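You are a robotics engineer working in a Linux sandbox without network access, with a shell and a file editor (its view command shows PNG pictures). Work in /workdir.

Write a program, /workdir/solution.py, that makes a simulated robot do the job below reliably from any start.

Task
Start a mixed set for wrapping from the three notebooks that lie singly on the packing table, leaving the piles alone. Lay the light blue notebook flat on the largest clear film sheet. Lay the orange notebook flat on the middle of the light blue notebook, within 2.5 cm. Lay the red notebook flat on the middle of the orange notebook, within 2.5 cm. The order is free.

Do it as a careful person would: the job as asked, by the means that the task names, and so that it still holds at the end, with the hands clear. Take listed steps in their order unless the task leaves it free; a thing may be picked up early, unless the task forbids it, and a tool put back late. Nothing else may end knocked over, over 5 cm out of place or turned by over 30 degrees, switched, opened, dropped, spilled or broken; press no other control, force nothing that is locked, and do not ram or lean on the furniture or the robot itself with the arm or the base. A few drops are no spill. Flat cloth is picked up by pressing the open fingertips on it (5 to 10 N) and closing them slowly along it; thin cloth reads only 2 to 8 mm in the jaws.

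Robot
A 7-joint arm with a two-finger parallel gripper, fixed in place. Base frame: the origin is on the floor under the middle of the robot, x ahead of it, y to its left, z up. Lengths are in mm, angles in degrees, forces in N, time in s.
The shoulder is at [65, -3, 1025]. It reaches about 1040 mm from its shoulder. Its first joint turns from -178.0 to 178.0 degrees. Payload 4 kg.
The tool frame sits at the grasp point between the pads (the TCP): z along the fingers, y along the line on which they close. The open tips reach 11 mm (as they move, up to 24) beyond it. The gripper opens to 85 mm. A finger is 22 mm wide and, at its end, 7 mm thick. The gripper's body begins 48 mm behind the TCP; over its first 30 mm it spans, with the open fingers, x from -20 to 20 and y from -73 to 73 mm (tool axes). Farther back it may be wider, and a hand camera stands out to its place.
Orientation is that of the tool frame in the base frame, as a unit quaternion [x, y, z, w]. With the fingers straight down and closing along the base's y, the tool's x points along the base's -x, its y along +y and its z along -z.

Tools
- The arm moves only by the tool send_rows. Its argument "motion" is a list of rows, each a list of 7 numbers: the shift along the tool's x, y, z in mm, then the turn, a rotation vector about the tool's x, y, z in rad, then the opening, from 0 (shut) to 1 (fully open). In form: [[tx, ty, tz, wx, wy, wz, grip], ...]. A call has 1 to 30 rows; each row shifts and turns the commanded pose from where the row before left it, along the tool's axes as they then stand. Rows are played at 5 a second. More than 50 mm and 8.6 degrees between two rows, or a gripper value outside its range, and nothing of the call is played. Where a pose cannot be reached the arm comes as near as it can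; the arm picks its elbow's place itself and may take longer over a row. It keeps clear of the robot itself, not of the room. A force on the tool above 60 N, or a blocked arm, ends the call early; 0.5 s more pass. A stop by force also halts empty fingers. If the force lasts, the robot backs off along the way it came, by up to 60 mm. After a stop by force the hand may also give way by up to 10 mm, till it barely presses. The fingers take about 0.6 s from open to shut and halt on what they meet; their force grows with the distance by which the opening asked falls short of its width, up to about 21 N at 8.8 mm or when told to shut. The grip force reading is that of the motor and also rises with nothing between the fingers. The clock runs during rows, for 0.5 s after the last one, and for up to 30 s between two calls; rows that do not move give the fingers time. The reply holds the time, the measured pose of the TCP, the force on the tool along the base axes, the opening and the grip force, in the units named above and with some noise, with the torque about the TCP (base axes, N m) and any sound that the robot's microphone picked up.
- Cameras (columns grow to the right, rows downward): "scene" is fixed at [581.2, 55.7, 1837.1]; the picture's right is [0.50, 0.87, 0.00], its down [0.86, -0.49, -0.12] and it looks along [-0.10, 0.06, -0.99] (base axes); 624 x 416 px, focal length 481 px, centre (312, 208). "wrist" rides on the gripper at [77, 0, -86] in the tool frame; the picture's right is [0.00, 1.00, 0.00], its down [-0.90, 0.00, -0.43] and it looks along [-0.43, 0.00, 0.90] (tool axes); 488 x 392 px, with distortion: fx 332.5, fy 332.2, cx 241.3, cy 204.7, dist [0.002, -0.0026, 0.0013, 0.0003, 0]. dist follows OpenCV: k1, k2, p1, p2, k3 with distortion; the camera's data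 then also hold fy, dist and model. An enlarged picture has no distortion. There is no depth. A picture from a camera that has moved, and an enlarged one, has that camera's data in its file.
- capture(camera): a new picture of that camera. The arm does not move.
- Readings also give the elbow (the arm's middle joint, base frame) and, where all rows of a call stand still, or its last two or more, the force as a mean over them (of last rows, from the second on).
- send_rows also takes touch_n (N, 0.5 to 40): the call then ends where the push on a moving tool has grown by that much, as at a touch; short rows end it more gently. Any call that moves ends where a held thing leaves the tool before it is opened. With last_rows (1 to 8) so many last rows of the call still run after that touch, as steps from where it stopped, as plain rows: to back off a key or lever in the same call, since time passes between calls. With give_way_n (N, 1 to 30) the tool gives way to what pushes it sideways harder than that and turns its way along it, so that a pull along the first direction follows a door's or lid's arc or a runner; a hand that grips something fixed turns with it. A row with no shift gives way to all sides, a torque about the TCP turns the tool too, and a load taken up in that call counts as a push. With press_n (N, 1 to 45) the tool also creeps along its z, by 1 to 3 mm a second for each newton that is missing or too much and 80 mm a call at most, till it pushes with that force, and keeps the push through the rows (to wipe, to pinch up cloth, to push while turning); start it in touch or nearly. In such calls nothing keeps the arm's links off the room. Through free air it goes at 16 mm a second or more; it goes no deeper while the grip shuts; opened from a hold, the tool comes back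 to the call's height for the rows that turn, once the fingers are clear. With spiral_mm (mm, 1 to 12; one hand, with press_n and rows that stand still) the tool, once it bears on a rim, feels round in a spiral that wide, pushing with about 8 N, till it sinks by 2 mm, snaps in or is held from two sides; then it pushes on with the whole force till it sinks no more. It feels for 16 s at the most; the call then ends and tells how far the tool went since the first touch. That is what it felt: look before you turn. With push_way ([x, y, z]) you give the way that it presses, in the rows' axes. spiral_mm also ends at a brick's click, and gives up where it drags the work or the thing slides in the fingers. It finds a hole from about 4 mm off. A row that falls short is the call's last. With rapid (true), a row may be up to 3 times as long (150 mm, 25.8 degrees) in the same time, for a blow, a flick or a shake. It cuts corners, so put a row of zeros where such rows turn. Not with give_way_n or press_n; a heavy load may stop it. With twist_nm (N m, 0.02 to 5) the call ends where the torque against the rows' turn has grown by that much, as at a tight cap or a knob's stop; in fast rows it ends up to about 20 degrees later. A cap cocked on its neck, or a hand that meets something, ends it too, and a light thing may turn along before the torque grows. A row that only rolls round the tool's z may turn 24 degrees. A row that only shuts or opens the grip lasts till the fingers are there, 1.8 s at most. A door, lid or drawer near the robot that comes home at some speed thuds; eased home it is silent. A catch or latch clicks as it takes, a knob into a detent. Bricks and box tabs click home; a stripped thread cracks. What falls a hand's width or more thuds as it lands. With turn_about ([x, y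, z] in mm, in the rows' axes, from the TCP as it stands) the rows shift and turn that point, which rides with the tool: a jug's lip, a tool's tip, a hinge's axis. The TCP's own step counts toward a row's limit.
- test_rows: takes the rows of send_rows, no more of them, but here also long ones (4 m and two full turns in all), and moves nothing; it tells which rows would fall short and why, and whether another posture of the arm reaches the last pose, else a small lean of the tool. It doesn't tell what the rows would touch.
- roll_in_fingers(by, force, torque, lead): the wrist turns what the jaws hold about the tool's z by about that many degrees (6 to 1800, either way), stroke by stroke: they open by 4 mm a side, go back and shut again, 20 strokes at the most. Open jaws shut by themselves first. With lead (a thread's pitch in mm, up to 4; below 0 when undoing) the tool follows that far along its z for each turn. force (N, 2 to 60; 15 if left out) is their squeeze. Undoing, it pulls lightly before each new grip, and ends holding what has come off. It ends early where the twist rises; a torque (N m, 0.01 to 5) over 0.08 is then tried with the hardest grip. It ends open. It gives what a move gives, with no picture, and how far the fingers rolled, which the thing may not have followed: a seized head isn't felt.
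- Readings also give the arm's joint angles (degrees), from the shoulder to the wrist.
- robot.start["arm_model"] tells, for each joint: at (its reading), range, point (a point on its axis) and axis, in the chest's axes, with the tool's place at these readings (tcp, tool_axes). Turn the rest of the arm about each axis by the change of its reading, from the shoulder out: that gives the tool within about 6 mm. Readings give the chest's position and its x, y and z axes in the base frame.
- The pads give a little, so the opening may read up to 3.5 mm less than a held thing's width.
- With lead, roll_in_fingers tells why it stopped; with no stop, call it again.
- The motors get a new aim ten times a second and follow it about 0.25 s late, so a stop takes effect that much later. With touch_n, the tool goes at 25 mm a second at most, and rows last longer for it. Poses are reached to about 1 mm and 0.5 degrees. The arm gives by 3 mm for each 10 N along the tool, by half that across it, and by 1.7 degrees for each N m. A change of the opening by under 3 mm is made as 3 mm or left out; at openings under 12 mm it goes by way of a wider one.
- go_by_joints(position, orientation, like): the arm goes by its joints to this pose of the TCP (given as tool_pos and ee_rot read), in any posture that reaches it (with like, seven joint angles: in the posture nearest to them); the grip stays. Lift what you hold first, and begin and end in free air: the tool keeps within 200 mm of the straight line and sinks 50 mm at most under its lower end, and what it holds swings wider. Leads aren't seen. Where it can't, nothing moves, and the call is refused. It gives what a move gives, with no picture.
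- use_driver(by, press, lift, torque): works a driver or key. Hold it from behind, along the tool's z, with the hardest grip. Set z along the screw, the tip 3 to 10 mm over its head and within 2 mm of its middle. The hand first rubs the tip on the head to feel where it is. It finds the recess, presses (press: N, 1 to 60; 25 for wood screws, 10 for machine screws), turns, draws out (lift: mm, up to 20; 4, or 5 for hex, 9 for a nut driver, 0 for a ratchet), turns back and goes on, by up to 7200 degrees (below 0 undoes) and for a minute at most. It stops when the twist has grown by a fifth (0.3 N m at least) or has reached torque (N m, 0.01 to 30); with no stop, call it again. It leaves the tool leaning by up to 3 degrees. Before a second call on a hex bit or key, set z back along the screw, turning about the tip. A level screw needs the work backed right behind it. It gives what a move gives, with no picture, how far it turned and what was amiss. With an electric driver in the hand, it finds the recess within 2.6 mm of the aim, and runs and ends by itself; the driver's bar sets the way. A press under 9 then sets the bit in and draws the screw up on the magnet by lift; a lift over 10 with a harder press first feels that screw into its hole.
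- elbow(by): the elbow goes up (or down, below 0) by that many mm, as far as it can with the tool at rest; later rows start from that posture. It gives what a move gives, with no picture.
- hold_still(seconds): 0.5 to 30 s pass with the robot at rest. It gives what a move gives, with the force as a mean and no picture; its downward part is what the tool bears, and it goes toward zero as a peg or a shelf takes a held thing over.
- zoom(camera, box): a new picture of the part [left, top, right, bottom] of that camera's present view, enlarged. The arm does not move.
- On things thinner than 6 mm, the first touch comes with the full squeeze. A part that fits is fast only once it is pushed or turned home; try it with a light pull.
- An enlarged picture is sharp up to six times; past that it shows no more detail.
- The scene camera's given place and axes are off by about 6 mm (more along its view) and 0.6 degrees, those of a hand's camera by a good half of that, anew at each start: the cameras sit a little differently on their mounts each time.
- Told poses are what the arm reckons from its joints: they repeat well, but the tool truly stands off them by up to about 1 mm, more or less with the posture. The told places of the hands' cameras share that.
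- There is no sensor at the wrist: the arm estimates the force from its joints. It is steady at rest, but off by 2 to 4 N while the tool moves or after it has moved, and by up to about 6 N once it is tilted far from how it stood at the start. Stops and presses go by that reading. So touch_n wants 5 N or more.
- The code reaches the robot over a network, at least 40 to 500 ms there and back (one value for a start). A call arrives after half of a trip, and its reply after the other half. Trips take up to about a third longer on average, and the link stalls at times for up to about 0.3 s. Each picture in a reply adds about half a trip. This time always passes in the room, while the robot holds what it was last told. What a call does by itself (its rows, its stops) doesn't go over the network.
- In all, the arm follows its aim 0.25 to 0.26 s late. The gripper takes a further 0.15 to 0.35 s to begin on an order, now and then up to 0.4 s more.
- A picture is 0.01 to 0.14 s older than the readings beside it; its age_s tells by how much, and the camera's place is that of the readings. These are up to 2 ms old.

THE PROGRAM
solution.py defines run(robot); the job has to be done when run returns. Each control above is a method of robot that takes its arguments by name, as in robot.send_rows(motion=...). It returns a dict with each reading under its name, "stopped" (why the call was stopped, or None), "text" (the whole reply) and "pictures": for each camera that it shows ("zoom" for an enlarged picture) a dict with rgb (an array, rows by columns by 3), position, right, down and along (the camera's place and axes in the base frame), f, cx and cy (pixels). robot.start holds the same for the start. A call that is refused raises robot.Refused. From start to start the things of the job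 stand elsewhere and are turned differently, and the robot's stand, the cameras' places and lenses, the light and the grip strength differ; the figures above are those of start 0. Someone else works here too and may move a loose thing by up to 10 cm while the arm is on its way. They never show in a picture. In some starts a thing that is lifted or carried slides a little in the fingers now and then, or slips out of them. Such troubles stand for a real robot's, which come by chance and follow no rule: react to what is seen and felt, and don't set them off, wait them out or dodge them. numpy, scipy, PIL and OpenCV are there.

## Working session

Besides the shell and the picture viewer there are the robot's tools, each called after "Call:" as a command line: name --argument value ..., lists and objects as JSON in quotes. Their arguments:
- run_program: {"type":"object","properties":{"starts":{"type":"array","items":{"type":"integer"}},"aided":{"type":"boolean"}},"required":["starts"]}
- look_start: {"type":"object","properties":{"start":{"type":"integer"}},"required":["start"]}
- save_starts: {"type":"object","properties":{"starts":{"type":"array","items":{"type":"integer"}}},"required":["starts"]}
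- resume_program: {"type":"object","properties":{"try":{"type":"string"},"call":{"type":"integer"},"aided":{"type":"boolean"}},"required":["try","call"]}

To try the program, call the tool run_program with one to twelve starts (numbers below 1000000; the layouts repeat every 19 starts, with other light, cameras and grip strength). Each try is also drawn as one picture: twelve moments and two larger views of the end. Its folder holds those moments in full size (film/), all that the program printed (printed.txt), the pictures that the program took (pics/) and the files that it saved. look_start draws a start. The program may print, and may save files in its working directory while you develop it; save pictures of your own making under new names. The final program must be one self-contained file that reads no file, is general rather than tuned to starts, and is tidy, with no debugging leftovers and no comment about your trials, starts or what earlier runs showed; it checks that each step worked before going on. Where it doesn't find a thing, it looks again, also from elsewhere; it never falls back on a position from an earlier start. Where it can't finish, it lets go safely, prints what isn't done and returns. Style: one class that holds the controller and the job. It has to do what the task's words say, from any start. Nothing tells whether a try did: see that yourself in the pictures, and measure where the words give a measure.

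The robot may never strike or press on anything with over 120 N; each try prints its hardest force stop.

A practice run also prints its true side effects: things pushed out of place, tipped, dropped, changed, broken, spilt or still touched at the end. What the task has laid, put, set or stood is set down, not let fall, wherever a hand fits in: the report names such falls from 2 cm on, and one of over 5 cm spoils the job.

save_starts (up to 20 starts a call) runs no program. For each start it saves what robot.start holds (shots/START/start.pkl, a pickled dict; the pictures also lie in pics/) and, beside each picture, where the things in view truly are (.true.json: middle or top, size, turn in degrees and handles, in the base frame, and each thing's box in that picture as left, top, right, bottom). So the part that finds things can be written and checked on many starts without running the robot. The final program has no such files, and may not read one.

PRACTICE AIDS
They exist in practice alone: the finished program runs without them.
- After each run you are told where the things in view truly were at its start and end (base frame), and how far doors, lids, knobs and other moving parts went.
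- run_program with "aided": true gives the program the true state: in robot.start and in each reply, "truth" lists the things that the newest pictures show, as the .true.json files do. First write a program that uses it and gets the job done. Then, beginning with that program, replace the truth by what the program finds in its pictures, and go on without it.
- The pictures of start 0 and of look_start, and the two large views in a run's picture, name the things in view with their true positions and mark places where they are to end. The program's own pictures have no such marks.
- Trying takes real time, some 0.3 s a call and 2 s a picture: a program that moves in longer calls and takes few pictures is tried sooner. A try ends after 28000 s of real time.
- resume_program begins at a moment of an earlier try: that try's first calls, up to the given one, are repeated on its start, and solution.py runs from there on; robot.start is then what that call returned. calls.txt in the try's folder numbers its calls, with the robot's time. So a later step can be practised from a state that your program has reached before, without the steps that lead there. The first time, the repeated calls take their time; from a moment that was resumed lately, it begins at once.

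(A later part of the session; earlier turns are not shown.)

```bash
cd /workdir && wc -l dev/main.py && cat dev/main.py
```

```text
844 dev/main.py
"""Stack the light blue, orange and red notebooks on the largest film sheet.

A notebook is wider than the jaws open, so each one is slid over the table's front edge, taken
there by its faces, carried low, and laid down far edge first. Lengths are in mm, angles in degrees.
"""
from collections import namedtuple

import cv2
import numpy as np
from scipy.spatial.transform import Rotation

UP = np.array([0.0, 0.0, 1.0])

# A rectangle on the table: its middle, the heading of its long side, and (length, width).
Rect = namedtuple("Rect", "xy heading size")


class Setback(Exception):
    """A step did not come out as intended."""


class NotebookStacker:
    ORDER = ("light blue", "orange", "red")
    HUES = {"light blue": (198, 20), "orange": (36, 22), "red": (352, 17)}  # middle, half range
    COVER = (146.0, 89.0)
    OUTLINE = (146.0, 99.0)        # the cover with room for the coil on either side
    THICKNESS = 7.2
    FILM = (420.0, 345.0)
    BENCH_HEIGHT = 760.0            # serves until the table has been touched

    SHOULDER = np.array([60.0, 0.0, 1025.0])
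    WRIST_TO_TCP = 309.0
    EASY_REACH, FULL_REACH = 695.0, 722.0       # shoulder to wrist
    HAND_CAMERA = np.array([77.0, 0.0, -86.0])
    FULL_OPENING = 85.0
    FINGER_HALF_WIDTH, FINGER_THICKNESS = 11.0, 7.5

    STATIONS = np.arange(400.0, 621.0, 20.0)    # along the edge, where a level hand clears the stand
    STATION_DEPTH = 27.0            # how far a notebook's middle stays inside the edge
    CARRY_PITCH, LANDING_PITCH, PARTING_PITCH = 17.0, 21.0, 30.0
    STACK_TOLERANCE, FILM_TOLERANCE = 9.0, 35.0
    MOST_STEPS = 45

    def __init__(self, robot):
        self.robot = robot
        self.opening = self.FULL_OPENING
        self.table_z = self.BENCH_HEIGHT
        self.edge_heading = 0.0     # of the front edge's inward normal
        self.edge_offset = None     # of the front edge along that normal
        self.film = None
        self.books = {}
        self.touched_heights = []
        self.stacked = []
        self.holding = False
        self.in_posture = False
        self.note(robot.start)

    # ------------------------------------------------------------------ geometry

    @staticmethod
    def unit(heading):
        angle = np.radians(heading)
        return np.stack([np.cos(angle), np.sin(angle)], axis=-1)

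    @staticmethod
    def wrap(angle, period=360.0):
        return (angle + period / 2) % period - period / 2

    def bearing(self, xy):
        """Heading from the shoulder to a place."""
        dx, dy = np.asarray(xy)[:2] - self.SHOULDER[:2]
        return np.degrees(np.arctan2(dy, dx))

    def depth(self, xy):
        """How far inside the table's front edge a place lies."""
        return np.asarray(xy) @ self.unit(self.edge_heading) - self.edge_offset

    def on_table(self, depth, along):
        return (np.multiply.outer(self.edge_offset + depth, self.unit(self.edge_heading))
                + np.multiply.outer(along, self.unit(self.edge_heading + 90)))

    def half_extent(self, rect, heading):
        turn = np.radians(rect.heading - heading)
        return (rect.size[0] * np.abs(np.cos(turn)) + rect.size[1] * np.abs(np.sin(turn))) / 2

    def gap(self, a, b):
        """Clearance between two rectangles, negative where they overlap. Takes arrays of poses."""
        gaps = [np.abs(np.sum((a.xy - b.xy) * self.unit(axis), axis=-1))
                - self.half_extent(a, axis) - self.half_extent(b, axis)
                for axis in (a.heading, a.heading + 90, b.heading, b.heading + 90)]
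        return np.max(np.broadcast_arrays(*gaps), axis=0)

    def inset(self, inner, outer):
        """How far one rectangle lies within another, negative where it sticks out."""
        return min(side / 2 - abs((inner.xy - outer.xy) @ self.unit(axis)) - self.half_extent(inner, axis)
                   for side, axis in zip(outer.size, (outer.heading, outer.heading + 90)))

    def outline(self, book):
        return book._replace(size=self.OUTLINE)

    def upright(self, heading, lean=0.0):
        """Fingers down and leaning towards the heading; the hand camera is on that side."""
        out, lean = np.append(self.unit(heading), 0), np.radians(lean)
        x, z = out * np.cos(lean) + UP * np.sin(lean), out * np.sin(lean) - UP * np.cos(lean)
        return np.column_stack([x, np.cross(z, x), z])

    def level(self, heading, pitch=0.0):
        """Fingers along the heading and pitched down, one above the other; tool y points up."""
        pitch = np.radians(pitch)
        x = np.append(self.unit(heading + 90), 0)
        z = np.append(self.unit(heading), 0) * np.cos(pitch) - UP * np.sin(pitch)
        return np.column_stack([x, np.cross(z, x), z])

    @staticmethod
    def tip_length(opening):
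        """How far the fingertips reach beyond the TCP; they swing on 57.5 mm links."""
        return np.sqrt(57.5 ** 2 - (opening / 2 - 5.7) ** 2) - 32.8

    def reaching(self, pose_at, least_lean=0):
        """The pose pose_at(lean) that leans no more than the arm's reach demands, or None."""
        for lean in range(least_lean, 56):
            position, axes = pose_at(lean)
            span = np.linalg.norm(position - self.WRIST_TO_TCP * axes[:, 2] - self.SHOULDER)
            if span < np.interp(lean, (30, 55), (self.EASY_REACH, self.FULL_REACH)):
                return position, axes
        return None

    def fingertip_pose(self, xy, z, heading, opening, least_lean=0):
        """The pose that puts the lowest edge of the fingertips at a point, or None."""
        def pose_at(lean):
            axes = self.upright(heading, lean)
            tip = [-self.FINGER_HALF_WIDTH, 0, self.tip_length(opening)]
            return np.append(xy, z) - axes @ tip, axes
        return self.reaching(pose_at, least_lean)

    # ------------------------------------------------------------------ arm

    def note(self, reply):
        self.reply = reply
        self.position = np.array(reply["tool_pos"], float)
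        self.axes = Rotation.from_quat(reply["ee_rot"]).as_matrix()

    def rows_through(self, poses, step=40.0, turn=7.0, start=None):
        """Rows that lead through poses (position, axes), each optionally with a new opening."""
        position, axes = start or (self.position, self.axes)
        rows = []
        for goal, goal_axes, *opening in poses:
            self.opening = opening[0] if opening else self.opening
            spin = Rotation.from_matrix(axes.T @ goal_axes).as_rotvec()
            count = max(1, int(np.ceil(max(np.linalg.norm(goal - position) / step,
                                           np.degrees(np.linalg.norm(spin)) / turn))))
            for _ in range(count):
                shift = axes.T @ (goal - position) / count
                rows.append([float(v) for v in (*shift, *spin / count, self.opening / self.FULL_OPENING)])
                axes = axes @ Rotation.from_rotvec(spin / count).as_matrix()
            position = goal
        return rows

    def play(self, rows, **options):
        """Plays rows; tells whether a touch that was asked for ended them."""
        for first in range(0, len(rows), 30):
            self.note(self.robot.send_rows(motion=rows[first:first + 30], **options))
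            if self.holding and self.reply["width"] < 2.5:
                self.holding = False
                raise Setback("the notebook left the fingers")
            if self.reply["stopped"]:
                if "touch_n" in options and "as much as was asked" in self.reply["stopped"]:
                    return True
                raise Setback(self.reply["stopped"])
        return False

    def move(self, *poses, step=40.0, turn=7.0):
        self.play(self.rows_through(poses, step, turn))
        if np.linalg.norm(self.position - poses[-1][0]) > 15:
            raise Setback("the arm fell short of its pose")

    def shift(self, offset, step=40.0):
        self.play(self.rows_through([(self.position + offset, self.axes)], step))

    def feel(self, offset, step=3.0):
        """Moves slowly by the offset at most; tells whether the tool met something."""
        return self.play(self.rows_through([(self.position + offset, self.axes)], step), touch_n=6)

    def set_opening(self, opening):
        self.opening = opening
        self.play([[0, 0, 0, 0, 0, 0, opening / self.FULL_OPENING]] * 2)

    def swing(self, pose, like):
        """Goes through free air to a pose, in the posture nearest to the given joint angles."""
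        self.note(self.robot.go_by_joints(position=pose[0].tolist(), like=[float(q) for q in like],
                                          orientation=Rotation.from_matrix(pose[1]).as_quat().tolist()))
        if self.reply["stopped"]:
            raise Setback(self.reply["stopped"])

    def rise(self, height=120.0):
        """Lifts the TCP straight up to at least this height over the table."""
        missing = self.table_z + height - self.position[2]
        if missing > 5:
            self.shift(missing * UP)

    def travel(self, pose, opening):
        """Brings the upright hand to a pose above the table, staying well over the notebooks."""
        self.rise(min(120.0, pose[0][2] - self.table_z))
        if not self.in_posture:
            bearing = self.bearing(pose[0])
            self.swing((pose[0], pose[1]), [bearing, 35, 0, 80, 0, 60, 0])
            self.in_posture = True
        self.move((*pose, opening), step=45.0, turn=8.0)

    def touch_down(self, pose, opening, margin=8.0):
        """Lowers the fingertips to about this pose until they touch; returns how much higher that was."""
        position, axes = pose
        self.travel((position + 55 * UP, axes), opening)
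        self.move((position + margin * UP, axes), step=16.0)
        if not self.feel(-(2 * margin + 6) * UP):
            raise Setback("the fingertips found nothing to touch")
        return self.position[2] - position[2]

    # ------------------------------------------------------------------ pictures

    def capture(self, camera):
        picture = dict(self.robot.capture(camera=camera)["pictures"][camera])
        picture["clear"] = np.ones(picture["rgb"].shape[:2], np.uint8)
        if camera == "wrist":
            inner, tip = self.reply["width"] / 2 - 2, self.tip_length(self.reply["width"]) + 3
            for side in (-1, 1):
                finger = np.array([[x, side * y, z] for x in (-13, 15) for y, z in (
                    (inner, tip), (inner + 13, tip), (inner + 37, tip - 55), (inner, tip - 55),
                    (inner, -55), (75, -55))])
                corners = self.project(picture, self.position + finger @ self.axes.T)
                cv2.fillConvexPoly(picture["clear"], cv2.convexHull(corners.astype(np.int32)), 0)
        return picture

    @staticmethod
    def project(picture, points):
        rays = points - np.asarray(picture["position"])
        distance = np.maximum(rays @ picture["along"], 1.0)
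        x, y = rays @ picture["right"] / distance, rays @ picture["down"] / distance
        k1, k2, p1, p2, k3 = picture.get("dist", np.zeros(5))
        r2 = np.minimum(x * x + y * y, 2.0)
        radial = 1 + r2 * (k1 + r2 * (k2 + r2 * k3))
        x, y = (x * radial + 2 * p1 * x * y + p2 * (r2 + 2 * x * x),
                y * radial + 2 * p2 * x * y + p1 * (r2 + 2 * y * y))
        return np.stack([picture["cx"] + picture["f"] * x,
                         picture["cy"] + picture.get("fy", picture["f"]) * y], axis=-1)

    def plan_view(self, picture, middle, radius, cell, z):
        """The picture as a square map of the plane z (columns along x), and where it is seen."""
        ticks = np.arange(-round(radius / cell), round(radius / cell) + 1) * cell
        x, y = np.meshgrid(middle[0] + ticks, middle[1] + ticks)
        pixels = self.project(picture, np.stack([x, y, np.full_like(x, z)], axis=-1))
        pixels = np.clip(pixels, -10, 5000).astype(np.float32)
        rgb = cv2.remap(picture["rgb"].astype(np.float32), pixels, None, cv2.INTER_LINEAR,
                        borderMode=cv2.BORDER_REPLICATE)
        return rgb, cv2.remap(picture["clear"], pixels, None, cv2.INTER_NEAREST) > 0

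    @staticmethod
    def table_brightness(picture):
        rgb = picture["rgb"].astype(np.float32)
        value = rgb.max(axis=2)
        return np.percentile(value[value - rgb.min(axis=2) < 0.2 * value + 1], 80)
< truncated lines 284-599 >
...            heading, distance))
        cost, heading, distance = min(plans)
        return (heading, distance) if np.isfinite(cost) else None

    # ------------------------------------------------------------------ handling

    def push(self, colour, heading, distance, layers_below=0):
        """Pushes a notebook by its edge with both fingertips, which puts no load on what is under it."""
        floor = self.table_z + layers_below * self.THICKNESS
        plan = self.push_poses(self.books[colour], heading, distance, floor)
        if plan is None:
            raise Setback(f"the {colour} notebook cannot be pushed from that side")
        opening, (start, end) = plan
        if layers_below:
            self.travel((start[0] + 55 * UP, start[1]), opening)
            self.move((start[0] + 14 * UP, start[1]), step=16.0)
            if self.feel((start[0][2] + 2.5 - self.position[2]) * UP):
                raise Setback("something is in the way of the fingers")
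            clearance = 2.5
        else:
            clearance = self.touch_down(start, opening, margin=16.0) + 2.5
            self.shift(7 * UP)
        self.move((start[0] + clearance * UP, start[1]), step=8.0)
        self.move((end[0] + clearance * UP, end[1]), step=5.0 if layers_below else 12.0)
        self.books[colour] = self.books[colour]._replace(xy=self.books[colour].xy + distance * self.unit(heading))
        self.shift(np.append(-6 * self.unit(heading), 0))

    def drag_poses(self, path, z):
        """Opening and tool poses that keep both fingertips on a notebook along a path, or None."""
        choices = []
        for across in np.arange(-180, 180, 15):     # the tool's heading against the notebook's long side
            facings = path[:, 2] + across
            twist = np.abs(self.wrap(facings - [self.bearing(xy) for xy in path]))
            if twist.max() > 110:
                continue
            sine, cosine = np.abs(self.unit(across))[::-1]
            room = (self.COVER[1] / 2 - 8 - self.FINGER_HALF_WIDTH * sine) / max(cosine, 0.01)
            opening = min(2 * (room - self.FINGER_THICKNESS), 80.0)
            poses = [self.fingertip_pose(key[:2] - self.FINGER_HALF_WIDTH * self.unit(facing), z, facing, opening)
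                     for key, facing in zip(path, facings)]
            if None not in poses:
                lean = np.degrees(np.arcsin(max(axes[2, 0] for _, axes in poses)))
                grip_on_turn = opening * np.ptp(path[:, 2]) / 60
                choices.append((lean + 0.3 * twist.mean() - grip_on_turn, opening, poses))
        return min(choices, key=lambda choice: choice[0])[1:] if choices else None

    def drag(self, colour, keys):
        """Presses two fingertips on a notebook's cover and slides it through the key poses."""
        path = [keys[0]]
        for start, end in zip(keys, keys[1:]):
            path += list(np.linspace(start, end, 2 + int(np.linalg.norm(end[:2] - start[:2]) / 18))[1:])
        top = self.table_z + self.THICKNESS
        plan = self.drag_poses(np.array(path), top)
        if plan is None:
            raise Setback(f"the {colour} notebook is out of reach")
        opening, poses = plan
        higher = self.touch_down(poses[0], opening, margin=7.0 if self.touched_heights else 18.0)

        book = self.find_book(self.capture("wrist"), colour, top + higher, keys[0, :2], least_seen=0.35)
        if book is None or not self.same_place(book, self.books[colour], 13, 8):
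            raise Setback(f"the {colour} notebook is no longer under the fingers")
        if not self.touched_heights or abs(higher) < 4:
            self.touched_heights.append(self.table_z + higher)
            self.table_z = float(np.median(self.touched_heights))

        def press(rows):
            self.play(rows, press_n=10, push_way=(self.axes.T @ -UP).tolist())

        press([[0, 0, 0, 0, 0, 0, opening / self.FULL_OPENING]] * 3)
        rows = self.rows_through(poses[1:], start=poses[0])
        for part in np.array_split(rows, int(np.ceil(len(rows) / 12))):
            press(part.tolist())
        self.books[colour] = Rect(keys[-1, :2], keys[-1, 2], self.COVER)
        self.shift(25 * UP, step=9.0)

    def overhangs(self, book):
        """Whether a notebook lies end on over the front edge, where the hand can take it."""
        along = book.xy @ self.unit(self.edge_heading + 90)
        return (12 < self.depth(book.xy) < self.STATION_DEPTH + 11
                and abs(self.wrap(book.heading - self.edge_heading, 180)) < 10
                and self.STATIONS[0] - 20 < along < self.STATIONS[-1] + 20)

    def bring_to_edge(self, colour):
        """Slides a notebook to the front edge, or first another one out of its way."""
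        book = self.books[colour]
        keys = self.plan_to_edge(book, self.obstacles(colour))
        if keys is not None:
            return self.drag(colour, keys)
        singles = self.singles(colour)
        for ignoring in [[name] for name in singles] + [singles]:
            keys = self.plan_to_edge(book, self.obstacles(colour, ignoring))
            if keys is None:
                continue
            lane = self.sample_paths(keys[None], 20)[0]
            for name in ignoring:
                in_way = self.gap(Rect(lane[:, :2], lane[:, 2], self.OUTLINE), self.outline(self.books[name])).min() < 15
                if in_way and self.plan_out_of_way(self.books[name], self.obstacles(name), lane) is not None:
                    aside = self.plan_out_of_way(self.locate(name)[0], self.obstacles(name), lane)
                    if aside is not None:
                        self.drag(name, aside)
                        self.locate(name)
                    return
        raise Setback(f"there is no free way to the table's edge for the {colour} notebook")

    def take(self, book):
        """Grips the overhang by its faces; returns the heading and how deep the pads hold it."""
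        skew = self.wrap(book.heading - self.edge_heading, 180)
        heading, opening = self.edge_heading + skew, 35.0
        along = np.append(self.unit(heading), 0)
        reach_in = (self.COVER[0] / 2 - self.depth(book.xy) / np.cos(np.radians(skew))
                    - self.FINGER_HALF_WIDTH * abs(np.tan(np.radians(skew))) - 8)
        reach_in = min(reach_in, 36.0)
        end = np.append(book.xy, self.table_z + self.THICKNESS / 2 + 0.5) - self.COVER[0] / 2 * along
        before = end - (self.tip_length(opening) + 14) * along
        axes = self.level(heading)
        self.move((before + 110 * UP, axes, opening), step=45.0, turn=8.0)
        self.move((before, axes), step=30.0)
        if self.feel(end + (reach_in - self.tip_length(self.THICKNESS)) * along - self.position, step=5.0):
            self.shift(-5 * along)
        reach_in = (self.position - end) @ along + self.tip_length(self.THICKNESS)
        if reach_in > 20:
            self.set_opening(0.0)
            self.holding = 3.5 < self.reply["width"] < 12
        if not self.holding:
            self.set_opening(opening)
            self.move((before, axes), step=15.0)
            raise Setback("the grip missed the notebook")
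        return heading, reach_in

    def held_pose(self, xy, heading, pitch, height, reach_in):
        """The tool's pose with the held notebook's far edge this high over where it would lie at xy."""
        axes = self.level(heading, pitch)
        far_edge = np.append(xy + self.COVER[0] / 2 * self.unit(heading), self.table_z + height)
        length = self.COVER[0] - reach_in + self.tip_length(self.THICKNESS)
        return far_edge - length * axes[:, 2] + self.THICKNESS / 2 * axes[:, 1], axes

    def laying_heading(self, base):
        """In line with what the notebook is laid on, as far as the arm has room for that."""
        middle = self.edge_heading - 70
        return middle + np.clip(self.wrap(base.heading - middle, 180), -25, 25)

    def carry_and_lay(self, colour):
        book, layers = self.books[colour], len(self.stacked)
        base = self.books[self.stacked[-1]] if layers else self.film
        heading, reach_in = self.take(book)
        height = 16 + max(layers, 1) * self.THICKNESS
        inward = book.xy + 120 * self.unit(self.edge_heading - 25)
        laying = self.laying_heading(base)
        try:
            self.move((self.position + 8 * UP, self.axes),
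                      self.held_pose(book.xy + 15 * self.unit(heading), heading, self.CARRY_PITCH, height, reach_in),
                      step=20.0, turn=5.0)
            self.move(self.held_pose(inward, heading - 20, self.CARRY_PITCH, height, reach_in),
                      self.held_pose(base.xy - 90 * self.unit(laying), laying, self.LANDING_PITCH, height, reach_in))
            if layers:
                seen = self.find_book(self.capture("wrist"), self.stacked[-1], self.table_z + layers * self.THICKNESS,
                                      base.xy, least_seen=0.4)
                if seen is not None and not self.same_place(seen, base, 20, 20):
                    base = self.books[self.stacked[-1]] = seen
                    laying = self.laying_heading(base)
            self.move(self.held_pose(base.xy, laying, self.LANDING_PITCH, height, reach_in), step=30.0)
            self.lay(base.xy, laying, layers * self.THICKNESS + 0.3, reach_in)
        finally:
            ahead = self.axes[:2, 2] * (self.COVER[0] / 2 - reach_in + self.tip_length(self.THICKNESS))
            self.books[colour] = book._replace(xy=self.position[:2] + ahead)
        self.books[colour] = Rect(base.xy, laying, self.COVER)

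    def lay(self, xy, heading, height, reach_in):
        """Sets the far edge down, lowers the near edge on the lower finger, and draws that out."""
        self.move(self.held_pose(xy, heading, self.LANDING_PITCH, height, reach_in), step=7.0)
        self.holding = False
        length, along = self.COVER[0], np.append(self.unit(heading), 0)
        far_edge = np.append(xy, self.table_z + height) + length / 2 * along
        cosine, sine = self.unit(self.PARTING_PITCH)
        first = (self.LANDING_PITCH, reach_in, length * np.sin(np.radians(self.LANDING_PITCH)))
        last = (self.PARTING_PITCH, 20.0, 2.5 + self.FINGER_THICKNESS * cosine + 20.0 * sine)
        poses = []
        for share, (pitch, on_pad, lift) in zip(np.linspace(0, 1, 9)[1:], np.linspace(first, last, 9)[1:]):
            axes, opening = self.level(heading, pitch), np.interp(share, (0, 0.67), (self.THICKNESS, 36.0))
            near_edge = far_edge - np.sqrt(length ** 2 - lift ** 2) * along + lift * UP
            poses.append((near_edge - (self.tip_length(opening) - on_pad) * axes[:, 2] + opening / 2 * axes[:, 1],
                          axes, opening))
        self.move(*poses)
        self.shift(-42 * along, step=4.0)

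    # ------------------------------------------------------------------ the job

    def centre_on(self, colour, base, layers):
        """Pushes a notebook that lies on or against the stack one step towards its middle."""
        book = self.books[colour]
        headings = book.heading + np.arange(0, 360, 90)
        errors = self.unit(headings) @ (base.xy - book.xy)
        lies_flat = self.inset(Rect(book.xy, 0.0, (0.0, 0.0)), base) > 0
        for index in np.argsort(-errors)[:2]:
            if errors[index] > 3 and self.push_poses(book, headings[index], errors[index], self.table_z):
                if lies_flat:
                    return self.push(colour, headings[index], errors[index], layers)
                return self.push(colour, headings[index], max(errors[index] - 20, errors[index] / 2))
        raise Setback(f"the {colour} notebook cannot be pushed to the middle")

    def advance(self):
        """Looks at the next notebook of the stack and does the one step that it needs."""
        layers = len(self.stacked)
        colour = self.ORDER[layers]
        if colour not in self.books or self.gap(self.books[colour], self.film) > 0:
            if colour not in self.books or not self.overhangs(self.books[colour]):
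                self.refresh_singles(colour)
        book, picture = self.locate(colour)

        if layers and np.linalg.norm(book.xy - self.books[self.stacked[-1]].xy) < 220:
            base = self.refresh_covered(self.stacked[-1], book, picture)
            if np.linalg.norm(book.xy - base.xy) < self.STACK_TOLERANCE:
                return self.stacked.append(colour)
            if self.gap(book, base) < -10:
                return self.centre_on(colour, base, layers)
        if not layers and self.inset(book, self.film) > 0:
            self.locate_film()
            if np.linalg.norm(book.xy - self.film.xy) < self.FILM_TOLERANCE:
                return self.stacked.append(colour)
            if self.inset(book, self.film) > 0:
                return self.drag(colour, np.array([[*book.xy, book.heading], [*self.film.xy, book.heading]]))

        rests_on_another = any(self.gap(book, self.books[name]) < -10 for name in self.singles(colour))
        if rests_on_another or self.gap(self.outline(book), self.film) < -8:
            push = self.plan_off_film(colour)
            if push is None:
                raise Setback(f"there is no way to push the {colour} notebook free")
            self.push(colour, *push)
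        elif self.overhangs(book):
            self.carry_and_lay(colour)
        else:
            self.bring_to_edge(colour)

    def withdraw(self):
        """Lets go of what is held, low over the table, and lifts the hand clear."""
        if self.holding:
            heading = np.degrees(np.arctan2(self.axes[1, 2], self.axes[0, 2]))
            xy = self.position[:2] + 60 * self.unit(heading)
            under = sum(np.linalg.norm(self.books[name].xy - xy) < 150 for name in self.stacked)
            if self.depth(xy) < 130:
                xy = xy + (130 - self.depth(xy)) * self.unit(self.edge_heading)
                self.move(self.held_pose(xy, heading, self.LANDING_PITCH, 25.0, 34.0), step=20.0)
            self.lay(xy, heading, under * self.THICKNESS + 0.3, 34.0)
        if abs(self.axes[2, 1]) > 0.5 and self.position[2] < self.table_z + 25:
            self.set_opening(35.0)
            self.shift(-45 * self.axes[:, 2], step=15.0)
        self.rise()

    def run(self):
        for _ in range(self.MOST_STEPS):
            try:
                if self.edge_offset is None:
                    self.locate_edge()
                if self.film is None:
                    self.locate_film()
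                self.advance()
            except (Setback, self.robot.Refused) as setback:
                print("setback:", setback)
                self.withdraw()
            if len(self.stacked) == len(self.ORDER):
                print("The three notebooks are stacked on the film.")
                return
        self.withdraw()
        print("Not laid in place:", ", ".join(self.ORDER[len(self.stacked):]))


def run(robot):
    NotebookStacker(robot).run()
```

```bash
cd /workdir && cat dev/aid.py dev/mk.sh && ls runs runs/011_start0 && cat runs/011_start0/log.txt | head -150
```

```text
import time as _t
def run(robot):
    S=NotebookStacker; log=open('log.txt','w'); s=S(robot); truth={}
    np.set_printoptions(precision=0,suppress=True,linewidth=200)
    def P(*a): print(f"[{s.reply['time']:.0f}]",*a,file=log,flush=True)
    def T(n):
        t=truth.get(n+' notebook'); return t and (t['centre'],t['yaw'],t['tilt'])
    class W:
        def __getattr__(_,n):
            f=getattr(robot,n)
            if n in('Refused','start'): return f
            def g(**k):
                r=f(**k)
                for t in r.get('truth') or []: truth[t['name']]=t
                if r['stopped'] and 'as much' not in r['stopped']: P('  STOP',n,r['stopped'],r['tool_pos'],r['width'],r['wrist_force'])
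                if 'short' in r['text'] or 'sound' in r['text']: P('  TEXT',r['text'].split('chest axes')[-1][40:],r['joint angles'])
                return r
            return g
    s.robot=W()
    def wrap(name,fmt):
        f=getattr(s,name)
        def g(*a,**k):
            try: r=f(*a,**k)
            except Exception as e: P(name,'FAILED',repr(e)); raise
            P(name,fmt(a,r)); return r
        setattr(s,name,g)
    wrap('locate',lambda a,r:(a[0],r[0].xy,round(float(r[0].heading)),T(a[0])))
    wrap('locate_edge',lambda a,r:(float(s.edge_heading),round(s.edge_offset)))
    wrap('locate_film',lambda a,r:(s.film.xy,float(s.film.heading),(truth.get('wrapping film') or {}).get('centre')))
    wrap('drag',lambda a,r:(a[0],a[1].round().astype(int).tolist(),round(s.opening),round(s.table_z,1)))
    wrap('push',lambda a,r:(a[0],[round(float(v)) for v in a[1:]]))
    wrap('take',lambda a,r:(np.array(r),s.reply['width'],s.reply['joint angles']))
    wrap('lay',lambda a,r:(a[0],round(a[1]),s.reply['joint angles']))
    wrap('refresh_covered',lambda a,r:(a[0],r.xy,T(a[0])))
    lay=s.lay
    def lay2(xy,h,z,d):
        if 'truth' in robot.start:
            s.capture('wrist'); c=S.ORDER[len(s.stacked)]; t=truth[c+' notebook']
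            P('  in hand',s.axes.T@(np.array(t['centre'])-s.position),'expected z',round(73-d+24.7),'yaw',round(s.wrap(t['yaw']+90-h,180)),s.reply['width'])
        return lay(xy,h,z,d)
    s.lay=lay2
    s.run()
cd /workdir; if [ "$1" = aid ]; then cat dev/main.py dev/aid.py > solution.py; else cp dev/main.py solution.py; fi
runs:
002_start0
003_start0
004_start0
005_start0
006_start0
007_start16
007_start2
008_start16
008_start2
008_start3
009_start10
009_start15
009_start19
009_start20
009_start22
009_start23
009_start28
009_start35
010_start6
011_start0

runs/011_start0:
calls.txt
film
film.png
log.txt
pics
printed.txt
solution.py
[8] locate_edge (0.5, 390)
[14] locate_film (array([ 630., -205.]), 98.5, [625.0, -208.0, 760.0])
[20] locate ('orange', array([666., 342.]), 0, ([662.0, 342.0, 764.0], -90.0, 0))
[23] locate ('red', array([648., 590.]), 0, ([645.0, 590.0, 764.0], -90.0, 0))
[28] locate ('light blue', array([563., 108.]), 80, ([562.0, 105.0, 763.0], 171.0, 0))
[44]   STOP send_rows stopped in row 2: the held thing left the tool; the commanded pose is now the measured one [414.3, 402.3, 787.2] 80.3 [0.8, -0.1, -1.0]
[46] drag FAILED Setback('stopped in row 2: the held thing left the tool; the commanded pose is now the measured one')
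[52] locate ('light blue', array([414., 410.]), 2, ([412.0, 403.0, 763.0], 92.0, 0))
[66] take (array([ 2., 36.]), 7.0, [102.7, 83.6, 13.3, 100.9, 81.3, 76.2, -92.2])
[73]   in hand [-7. -1. 60.] expected z 62 yaw 0 7.0
[82] lay (array([ 630., -205.]), -82, [29.2, 63.7, 19.6, 86.0, 51.1, 57.8, -48.4])
[86] locate ('light blue', array([ 630., -197.]), 99, ([623.0, -199.0, 764.0], 9.0, 0))
[90] locate_film (array([ 630., -205.]), 98.5, [625.0, -205.0, 760.0])
[95] locate ('orange', array([665., 342.]), 0, ([662.0, 342.0, 764.0], -90.0, 0))
[110]   STOP send_rows stopped in row 3: the held thing left the tool; the commanded pose is now the measured one [413.7, 465.3, 794.0] 66.3 [0.6, 0.5, -0.4]
[111] drag FAILED Setback('stopped in row 3: the held thing left the tool; the commanded pose is now the measured one')
[116] locate ('orange', array([419., 465.]), 0, ([416.0, 464.0, 764.0], -90.0, 0))
[127] take (array([ 0., 33.]), 7.0, [101.2, 84.0, 13.8, 88.9, 78.9, 78.0, -80.7])
[136]   in hand [-1. -0. 62.] expected z 64 yaw 0 7.0
[145] lay (array([ 630., -197.]), -81, [29.5, 63.2, 18.7, 85.3, 50.9, 59.8, -47.5])
[149] locate ('orange', array([ 628., -183.]), 98, ([628.0, -184.0, 771.0], -172.0, 0))
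[149] refresh_covered ('light blue', array([ 630., -197.]), ([623.0, -198.0, 764.0], 10.0, 0))
[161] push ('orange', [278, 14, 1])
[166] locate ('orange', array([ 631., -195.]), 98, ([630.0, -197.0, 771.0], -172.0, 0))
[166] refresh_covered ('light blue', array([ 630., -197.]), ([625.0, -210.0, 764.0], 10.0, 0))
[172] locate ('red', array([648., 590.]), 0, ([645.0, 590.0, 764.0], -90.0, 0))
[186]   STOP send_rows stopped in row 3: the held thing left the tool; the commanded pose is now the measured one [414.7, 484.0, 792.9] 66.3 [0.3, 1.7, 0.3]
[188] drag FAILED Setback('stopped in row 3: the held thing left the tool; the commanded pose is now the measured one')
[191] locate ('red', array([415., 485.]), 0, ([413.0, 484.0, 764.0], -89.0, 0))
[202] take (array([ 0., 36.]), 7.0, [100.9, 84.3, 14.0, 84.9, 78.2, 78.3, -76.8])
[213]   in hand [-0. -0. 60.] expected z 62 yaw 0 7.0
[222] lay (array([ 598., -167.]), -44, [38.4, 56.3, 25.6, 137.1, 129.0, 47.1, -114.5])
[227] locate ('red', array([ 595., -164.]), 136, ([593.0, -164.0, 778.0], -133.0, 0))
[227] refresh_covered ('orange', array([ 630., -196.]), ([629.0, -197.0, 771.0], -172.0, 0))
[240] push ('red', [316, 47, 2])
[243] locate ('red', array([ 632., -197.]), 136, ([629.0, -197.0, 778.0], -133.0, 0))
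[243] refresh_covered ('orange', array([ 630., -196.]), ([633.0, -200.0, 771.0], -172.0, 0))
```

```bash
cd /workdir && sed -n 280,445p dev/main.py
```

```text
            return cv2.warpAffine(votes, matrix, votes.shape)

        def total(values, box):
            return cv2.boxFilter(values, -1, box, normalize=False, borderType=cv2.BORDER_CONSTANT)

        def best(heading):
            values = turned(heading)
            favour = np.maximum(values, 0)
            score = total(values, inner) - total(favour, outer) + total(favour, inner)
            _, peak, _, place = cv2.minMaxLoc(cv2.GaussianBlur(score, (0, 0), 1.0))
            return peak, heading, place

        rough = max(best(heading) for heading in np.arange(0.0, 180.0, 5.0))[1]
        _, heading, (column, row) = max(best(rough + change) for change in np.arange(-4, 4.1, 0.5))
        values = turned(heading)
        favour, against = np.maximum(values, 0), np.maximum(-values, 0)
        inside, area = total(favour, inner)[row, column], np.prod(inner)
        xy = middle + cell * ((column - half) * self.unit(heading) + (row - half) * self.unit(heading + 90))
        return (Rect(xy, heading, size), inside / area, total(against, inner)[row, column] / area,
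                (total(favour, outer)[row, column] - inside) / (np.prod(outer) - area))

    def find_book(self, picture, colour, z, near=None, within=220.0, least_seen=0.8):
        """The cover of this colour and of a notebook's size at the height z, or None."""
        middle, radius = (np.array([620.0, 100.0]), 720.0) if near is None else (near, within)
        rgb, seen = self.plan_view(picture, middle, radius, 4.0, z)
        patches = cv2.dilate((self.colour_masks(picture, rgb)[colour] & seen).astype(np.uint8), np.ones((5, 5)))
        _, _, stats, centres = cv2.connectedComponentsWithStats(patches)
        found = []
        for area, centre in zip(stats[1:, cv2.CC_STAT_AREA] * 16, centres[1:]):
            spot = middle + 4.0 * (centre - patches.shape[0] // 2)
            if not least_seen < area / np.prod(self.COVER) < 2.5 or np.linalg.norm(spot - self.SHOULDER[:2]) > 1000:
                continue
            rgb, seen = self.plan_view(picture, spot, 140.0, 1.0, z)
            masks = self.colour_masks(picture, rgb)
            others = np.any([mask for name, mask in masks.items() if name != colour], axis=0)
            cover = cv2.morphologyEx((masks[colour] & seen).astype(np.uint8), cv2.MORPH_OPEN, np.ones((2, 2)))
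            cover = cv2.morphologyEx(cover, cv2.MORPH_CLOSE, cv2.getStructuringElement(cv2.MORPH_ELLIPSE, (25, 25)))
            cv2.drawContours(cover, cv2.findContours(cover, cv2.RETR_EXTERNAL, cv2.CHAIN_APPROX_SIMPLE)[0], -1, 1, -1)
            votes = np.where(cover > 0, 1, np.where(seen & ~others, -1, 0)).astype(np.float32)
            book, favour, against, spill = self.fit_rectangle(votes, spot, 1.0, self.COVER)
            self.quality = favour, against, spill
            if favour >= least_seen and against < 0.2 and spill < 0.35:
                found.append((favour - spill, book))
        return max(found, key=lambda entry: entry[0])[1] if found else None

    def find_film(self, picture):
        """The best place for the large sheet in a picture, and whether all of the sheet is seen there.

        The film is a little greener than the cloth under it, whatever the shading.
        """
        middle, cell = np.array([650.0, 0.0]), 5.0
        smooth = dict(picture, rgb=cv2.GaussianBlur(picture["rgb"].astype(np.float32), (0, 0), 1.2))
        rgb, seen = self.plan_view(smooth, middle, 800.0, cell, self.table_z)
        value = rgb.max(axis=2)
        pale = seen & (value > 0.55 * self.table_brightness(picture)) & (np.ptp(rgb, axis=2) < 0.22 * value)
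        usable = (pale & (rgb.min(axis=2) < 250)).astype(np.float32)
        if usable.sum() < 500:
            return None, False
        green = np.log(rgb + 1) @ np.array([-0.5, 1, -0.5], np.float32)
        green = np.clip(green - np.median(green[usable > 0]), -0.03, 0.03)
        green = cv2.blur(green * usable, (3, 3)) / np.maximum(cv2.blur(usable, (3, 3)), 1e-3)
        levels = np.clip(128 + 4000 * green, 0, 255).astype(np.uint8)
        threshold, _ = cv2.threshold(levels[usable > 0], 0, 255, cv2.THRESH_OTSU)
        covered = np.any(list(self.colour_masks(picture, rgb).values()), axis=0)
        covered = cv2.dilate(covered.astype(np.uint8), np.ones((5, 5))) > 0
        votes = np.where(usable > 0, np.where(levels > threshold, 1, -1), np.where(seen & ~pale, -1, 0))
        film, favour, against, spill = self.fit_rectangle((votes * ~covered).astype(np.float32), middle, cell, self.FILM)
        self.quality = favour, against, spill
        return (film if favour > 0.25 else None), favour > 0.78 and against < 0.08 and spill < 0.3

    def find_edge(self, picture, middle, radius):
        """The table's front edge against the dark floor: (heading of its normal, offset), or None."""
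        cell = radius / 150
        rgb, seen = self.plan_view(picture, middle, radius, cell, self.table_z)
        light = cv2.blur(rgb.min(axis=2), (1, 5)) / self.table_brightness(picture)
        points = []
        for row in range(0, light.shape[0], 3):
            for column in np.flatnonzero((light[row, :-1] < 0.42) & (light[row, 1:] >= 0.42)):
                floor, top = slice(column - 12, column - 2), slice(column + 3, column + 25)
                if (12 <= column < light.shape[1] - 25 and seen[row, floor.start:top.stop].all()
                        and light[row, floor].max() < 0.42 and light[row, top].min() > 0.5):
                    points.append(middle + cell * (np.array([column + 0.5, row]) - light.shape[0] // 2))
        if len(points) < 15:
            return None
        points, lines = np.array(points), []
        for heading in np.arange(-20, 20.1, 0.5):
            offsets = points @ self.unit(heading)
            support = np.clip(1 - np.abs(offsets[:, None] - offsets) / (3 * cell), 0, 1).sum(axis=1)
            lines.append((support.max(), heading, offsets[support.argmax()]))
        support, heading, offset = max(lines)
        return (heading, offset) if support > 12 else None

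    # ------------------------------------------------------------------ looking

    def look_at(self, xy, distance=300.0):
        """A picture of a place from above, with the open fingers out of the way."""
        heading = self.bearing(xy)

        def pose_at(lean):
            axes = self.upright(heading, lean)
            sight = axes @ [-0.24, 0, 0.97]
            return np.append(xy, self.table_z) - distance * sight - axes @ self.HAND_CAMERA, axes

        pose = self.reaching(pose_at, least_lean=10)
        if pose is None:
            raise Setback("a place to be looked at is out of reach")
        self.travel(pose, self.FULL_OPENING)
        return self.capture("wrist")

    def sweep(self):
        """Wide pictures that between them cover the table within reach."""
        for heading, radius in ((20, 600), (50, 650), (-20, 620), (35, 820), (0, 820), (-30, 800)):
            yield self.look_at(self.SHOULDER[:2] + radius * self.unit(heading), 520.0)

    def locate_edge(self):
        for spot in ([470.0, 480.0], [560.0, 400.0], [400.0, 560.0]):
            edge = self.find_edge(self.look_at(np.array(spot), 400.0), np.array(spot), 300.0)
            if edge is not None:
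                self.edge_heading, self.edge_offset = edge
                return
        raise Setback("the table's front edge was not found")

    def locate_film(self):
        def guesses():
            if self.film is not None:
                yield self.film
            yield self.find_film(self.capture("scene"))[0]
            for picture in self.sweep():
                yield self.find_film(picture)[0]

        for film in guesses():
            for _ in range(2):
                if film is not None and np.linalg.norm(film.xy - self.SHOULDER[:2]) < 880:
                    film, whole = self.find_film(self.look_at(film.xy, 590.0))
                    if whole:
                        self.film = film
                        return
        raise Setback("the large film sheet was not found")

    def top_z(self, colour, xy):
        """The height of a notebook's cover, were it lying at this place."""
        below = self.ORDER[:self.ORDER.index(colour)]
        layers = sum(np.linalg.norm(self.books[name].xy - xy) < 60 for name in below if name in self.stacked)
        return self.table_z + (layers + 1) * self.THICKNESS

    def locate(self, colour):
        """Measures a notebook from close above; returns it and the picture."""
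        def guesses():
            z = self.table_z + self.THICKNESS
            if colour in self.books:
                yield self.books[colour]
            yield self.find_book(self.capture("scene"), colour, z, least_seen=0.5)
            for picture in self.sweep():
                yield self.find_book(picture, colour, z, least_seen=0.5)

        for book in guesses():
            for _ in range(3):
                if book is None:
                    break
                aim, picture = book.xy, self.look_at(book.xy)
                book = self.find_book(picture, colour, self.top_z(colour, aim), aim, 300.0, least_seen=0.3)
                if book is not None and np.linalg.norm(book.xy - aim) < 45:
                    self.books[colour] = book
                    return book, picture
        raise Setback(f"the {colour} notebook was not found")
```

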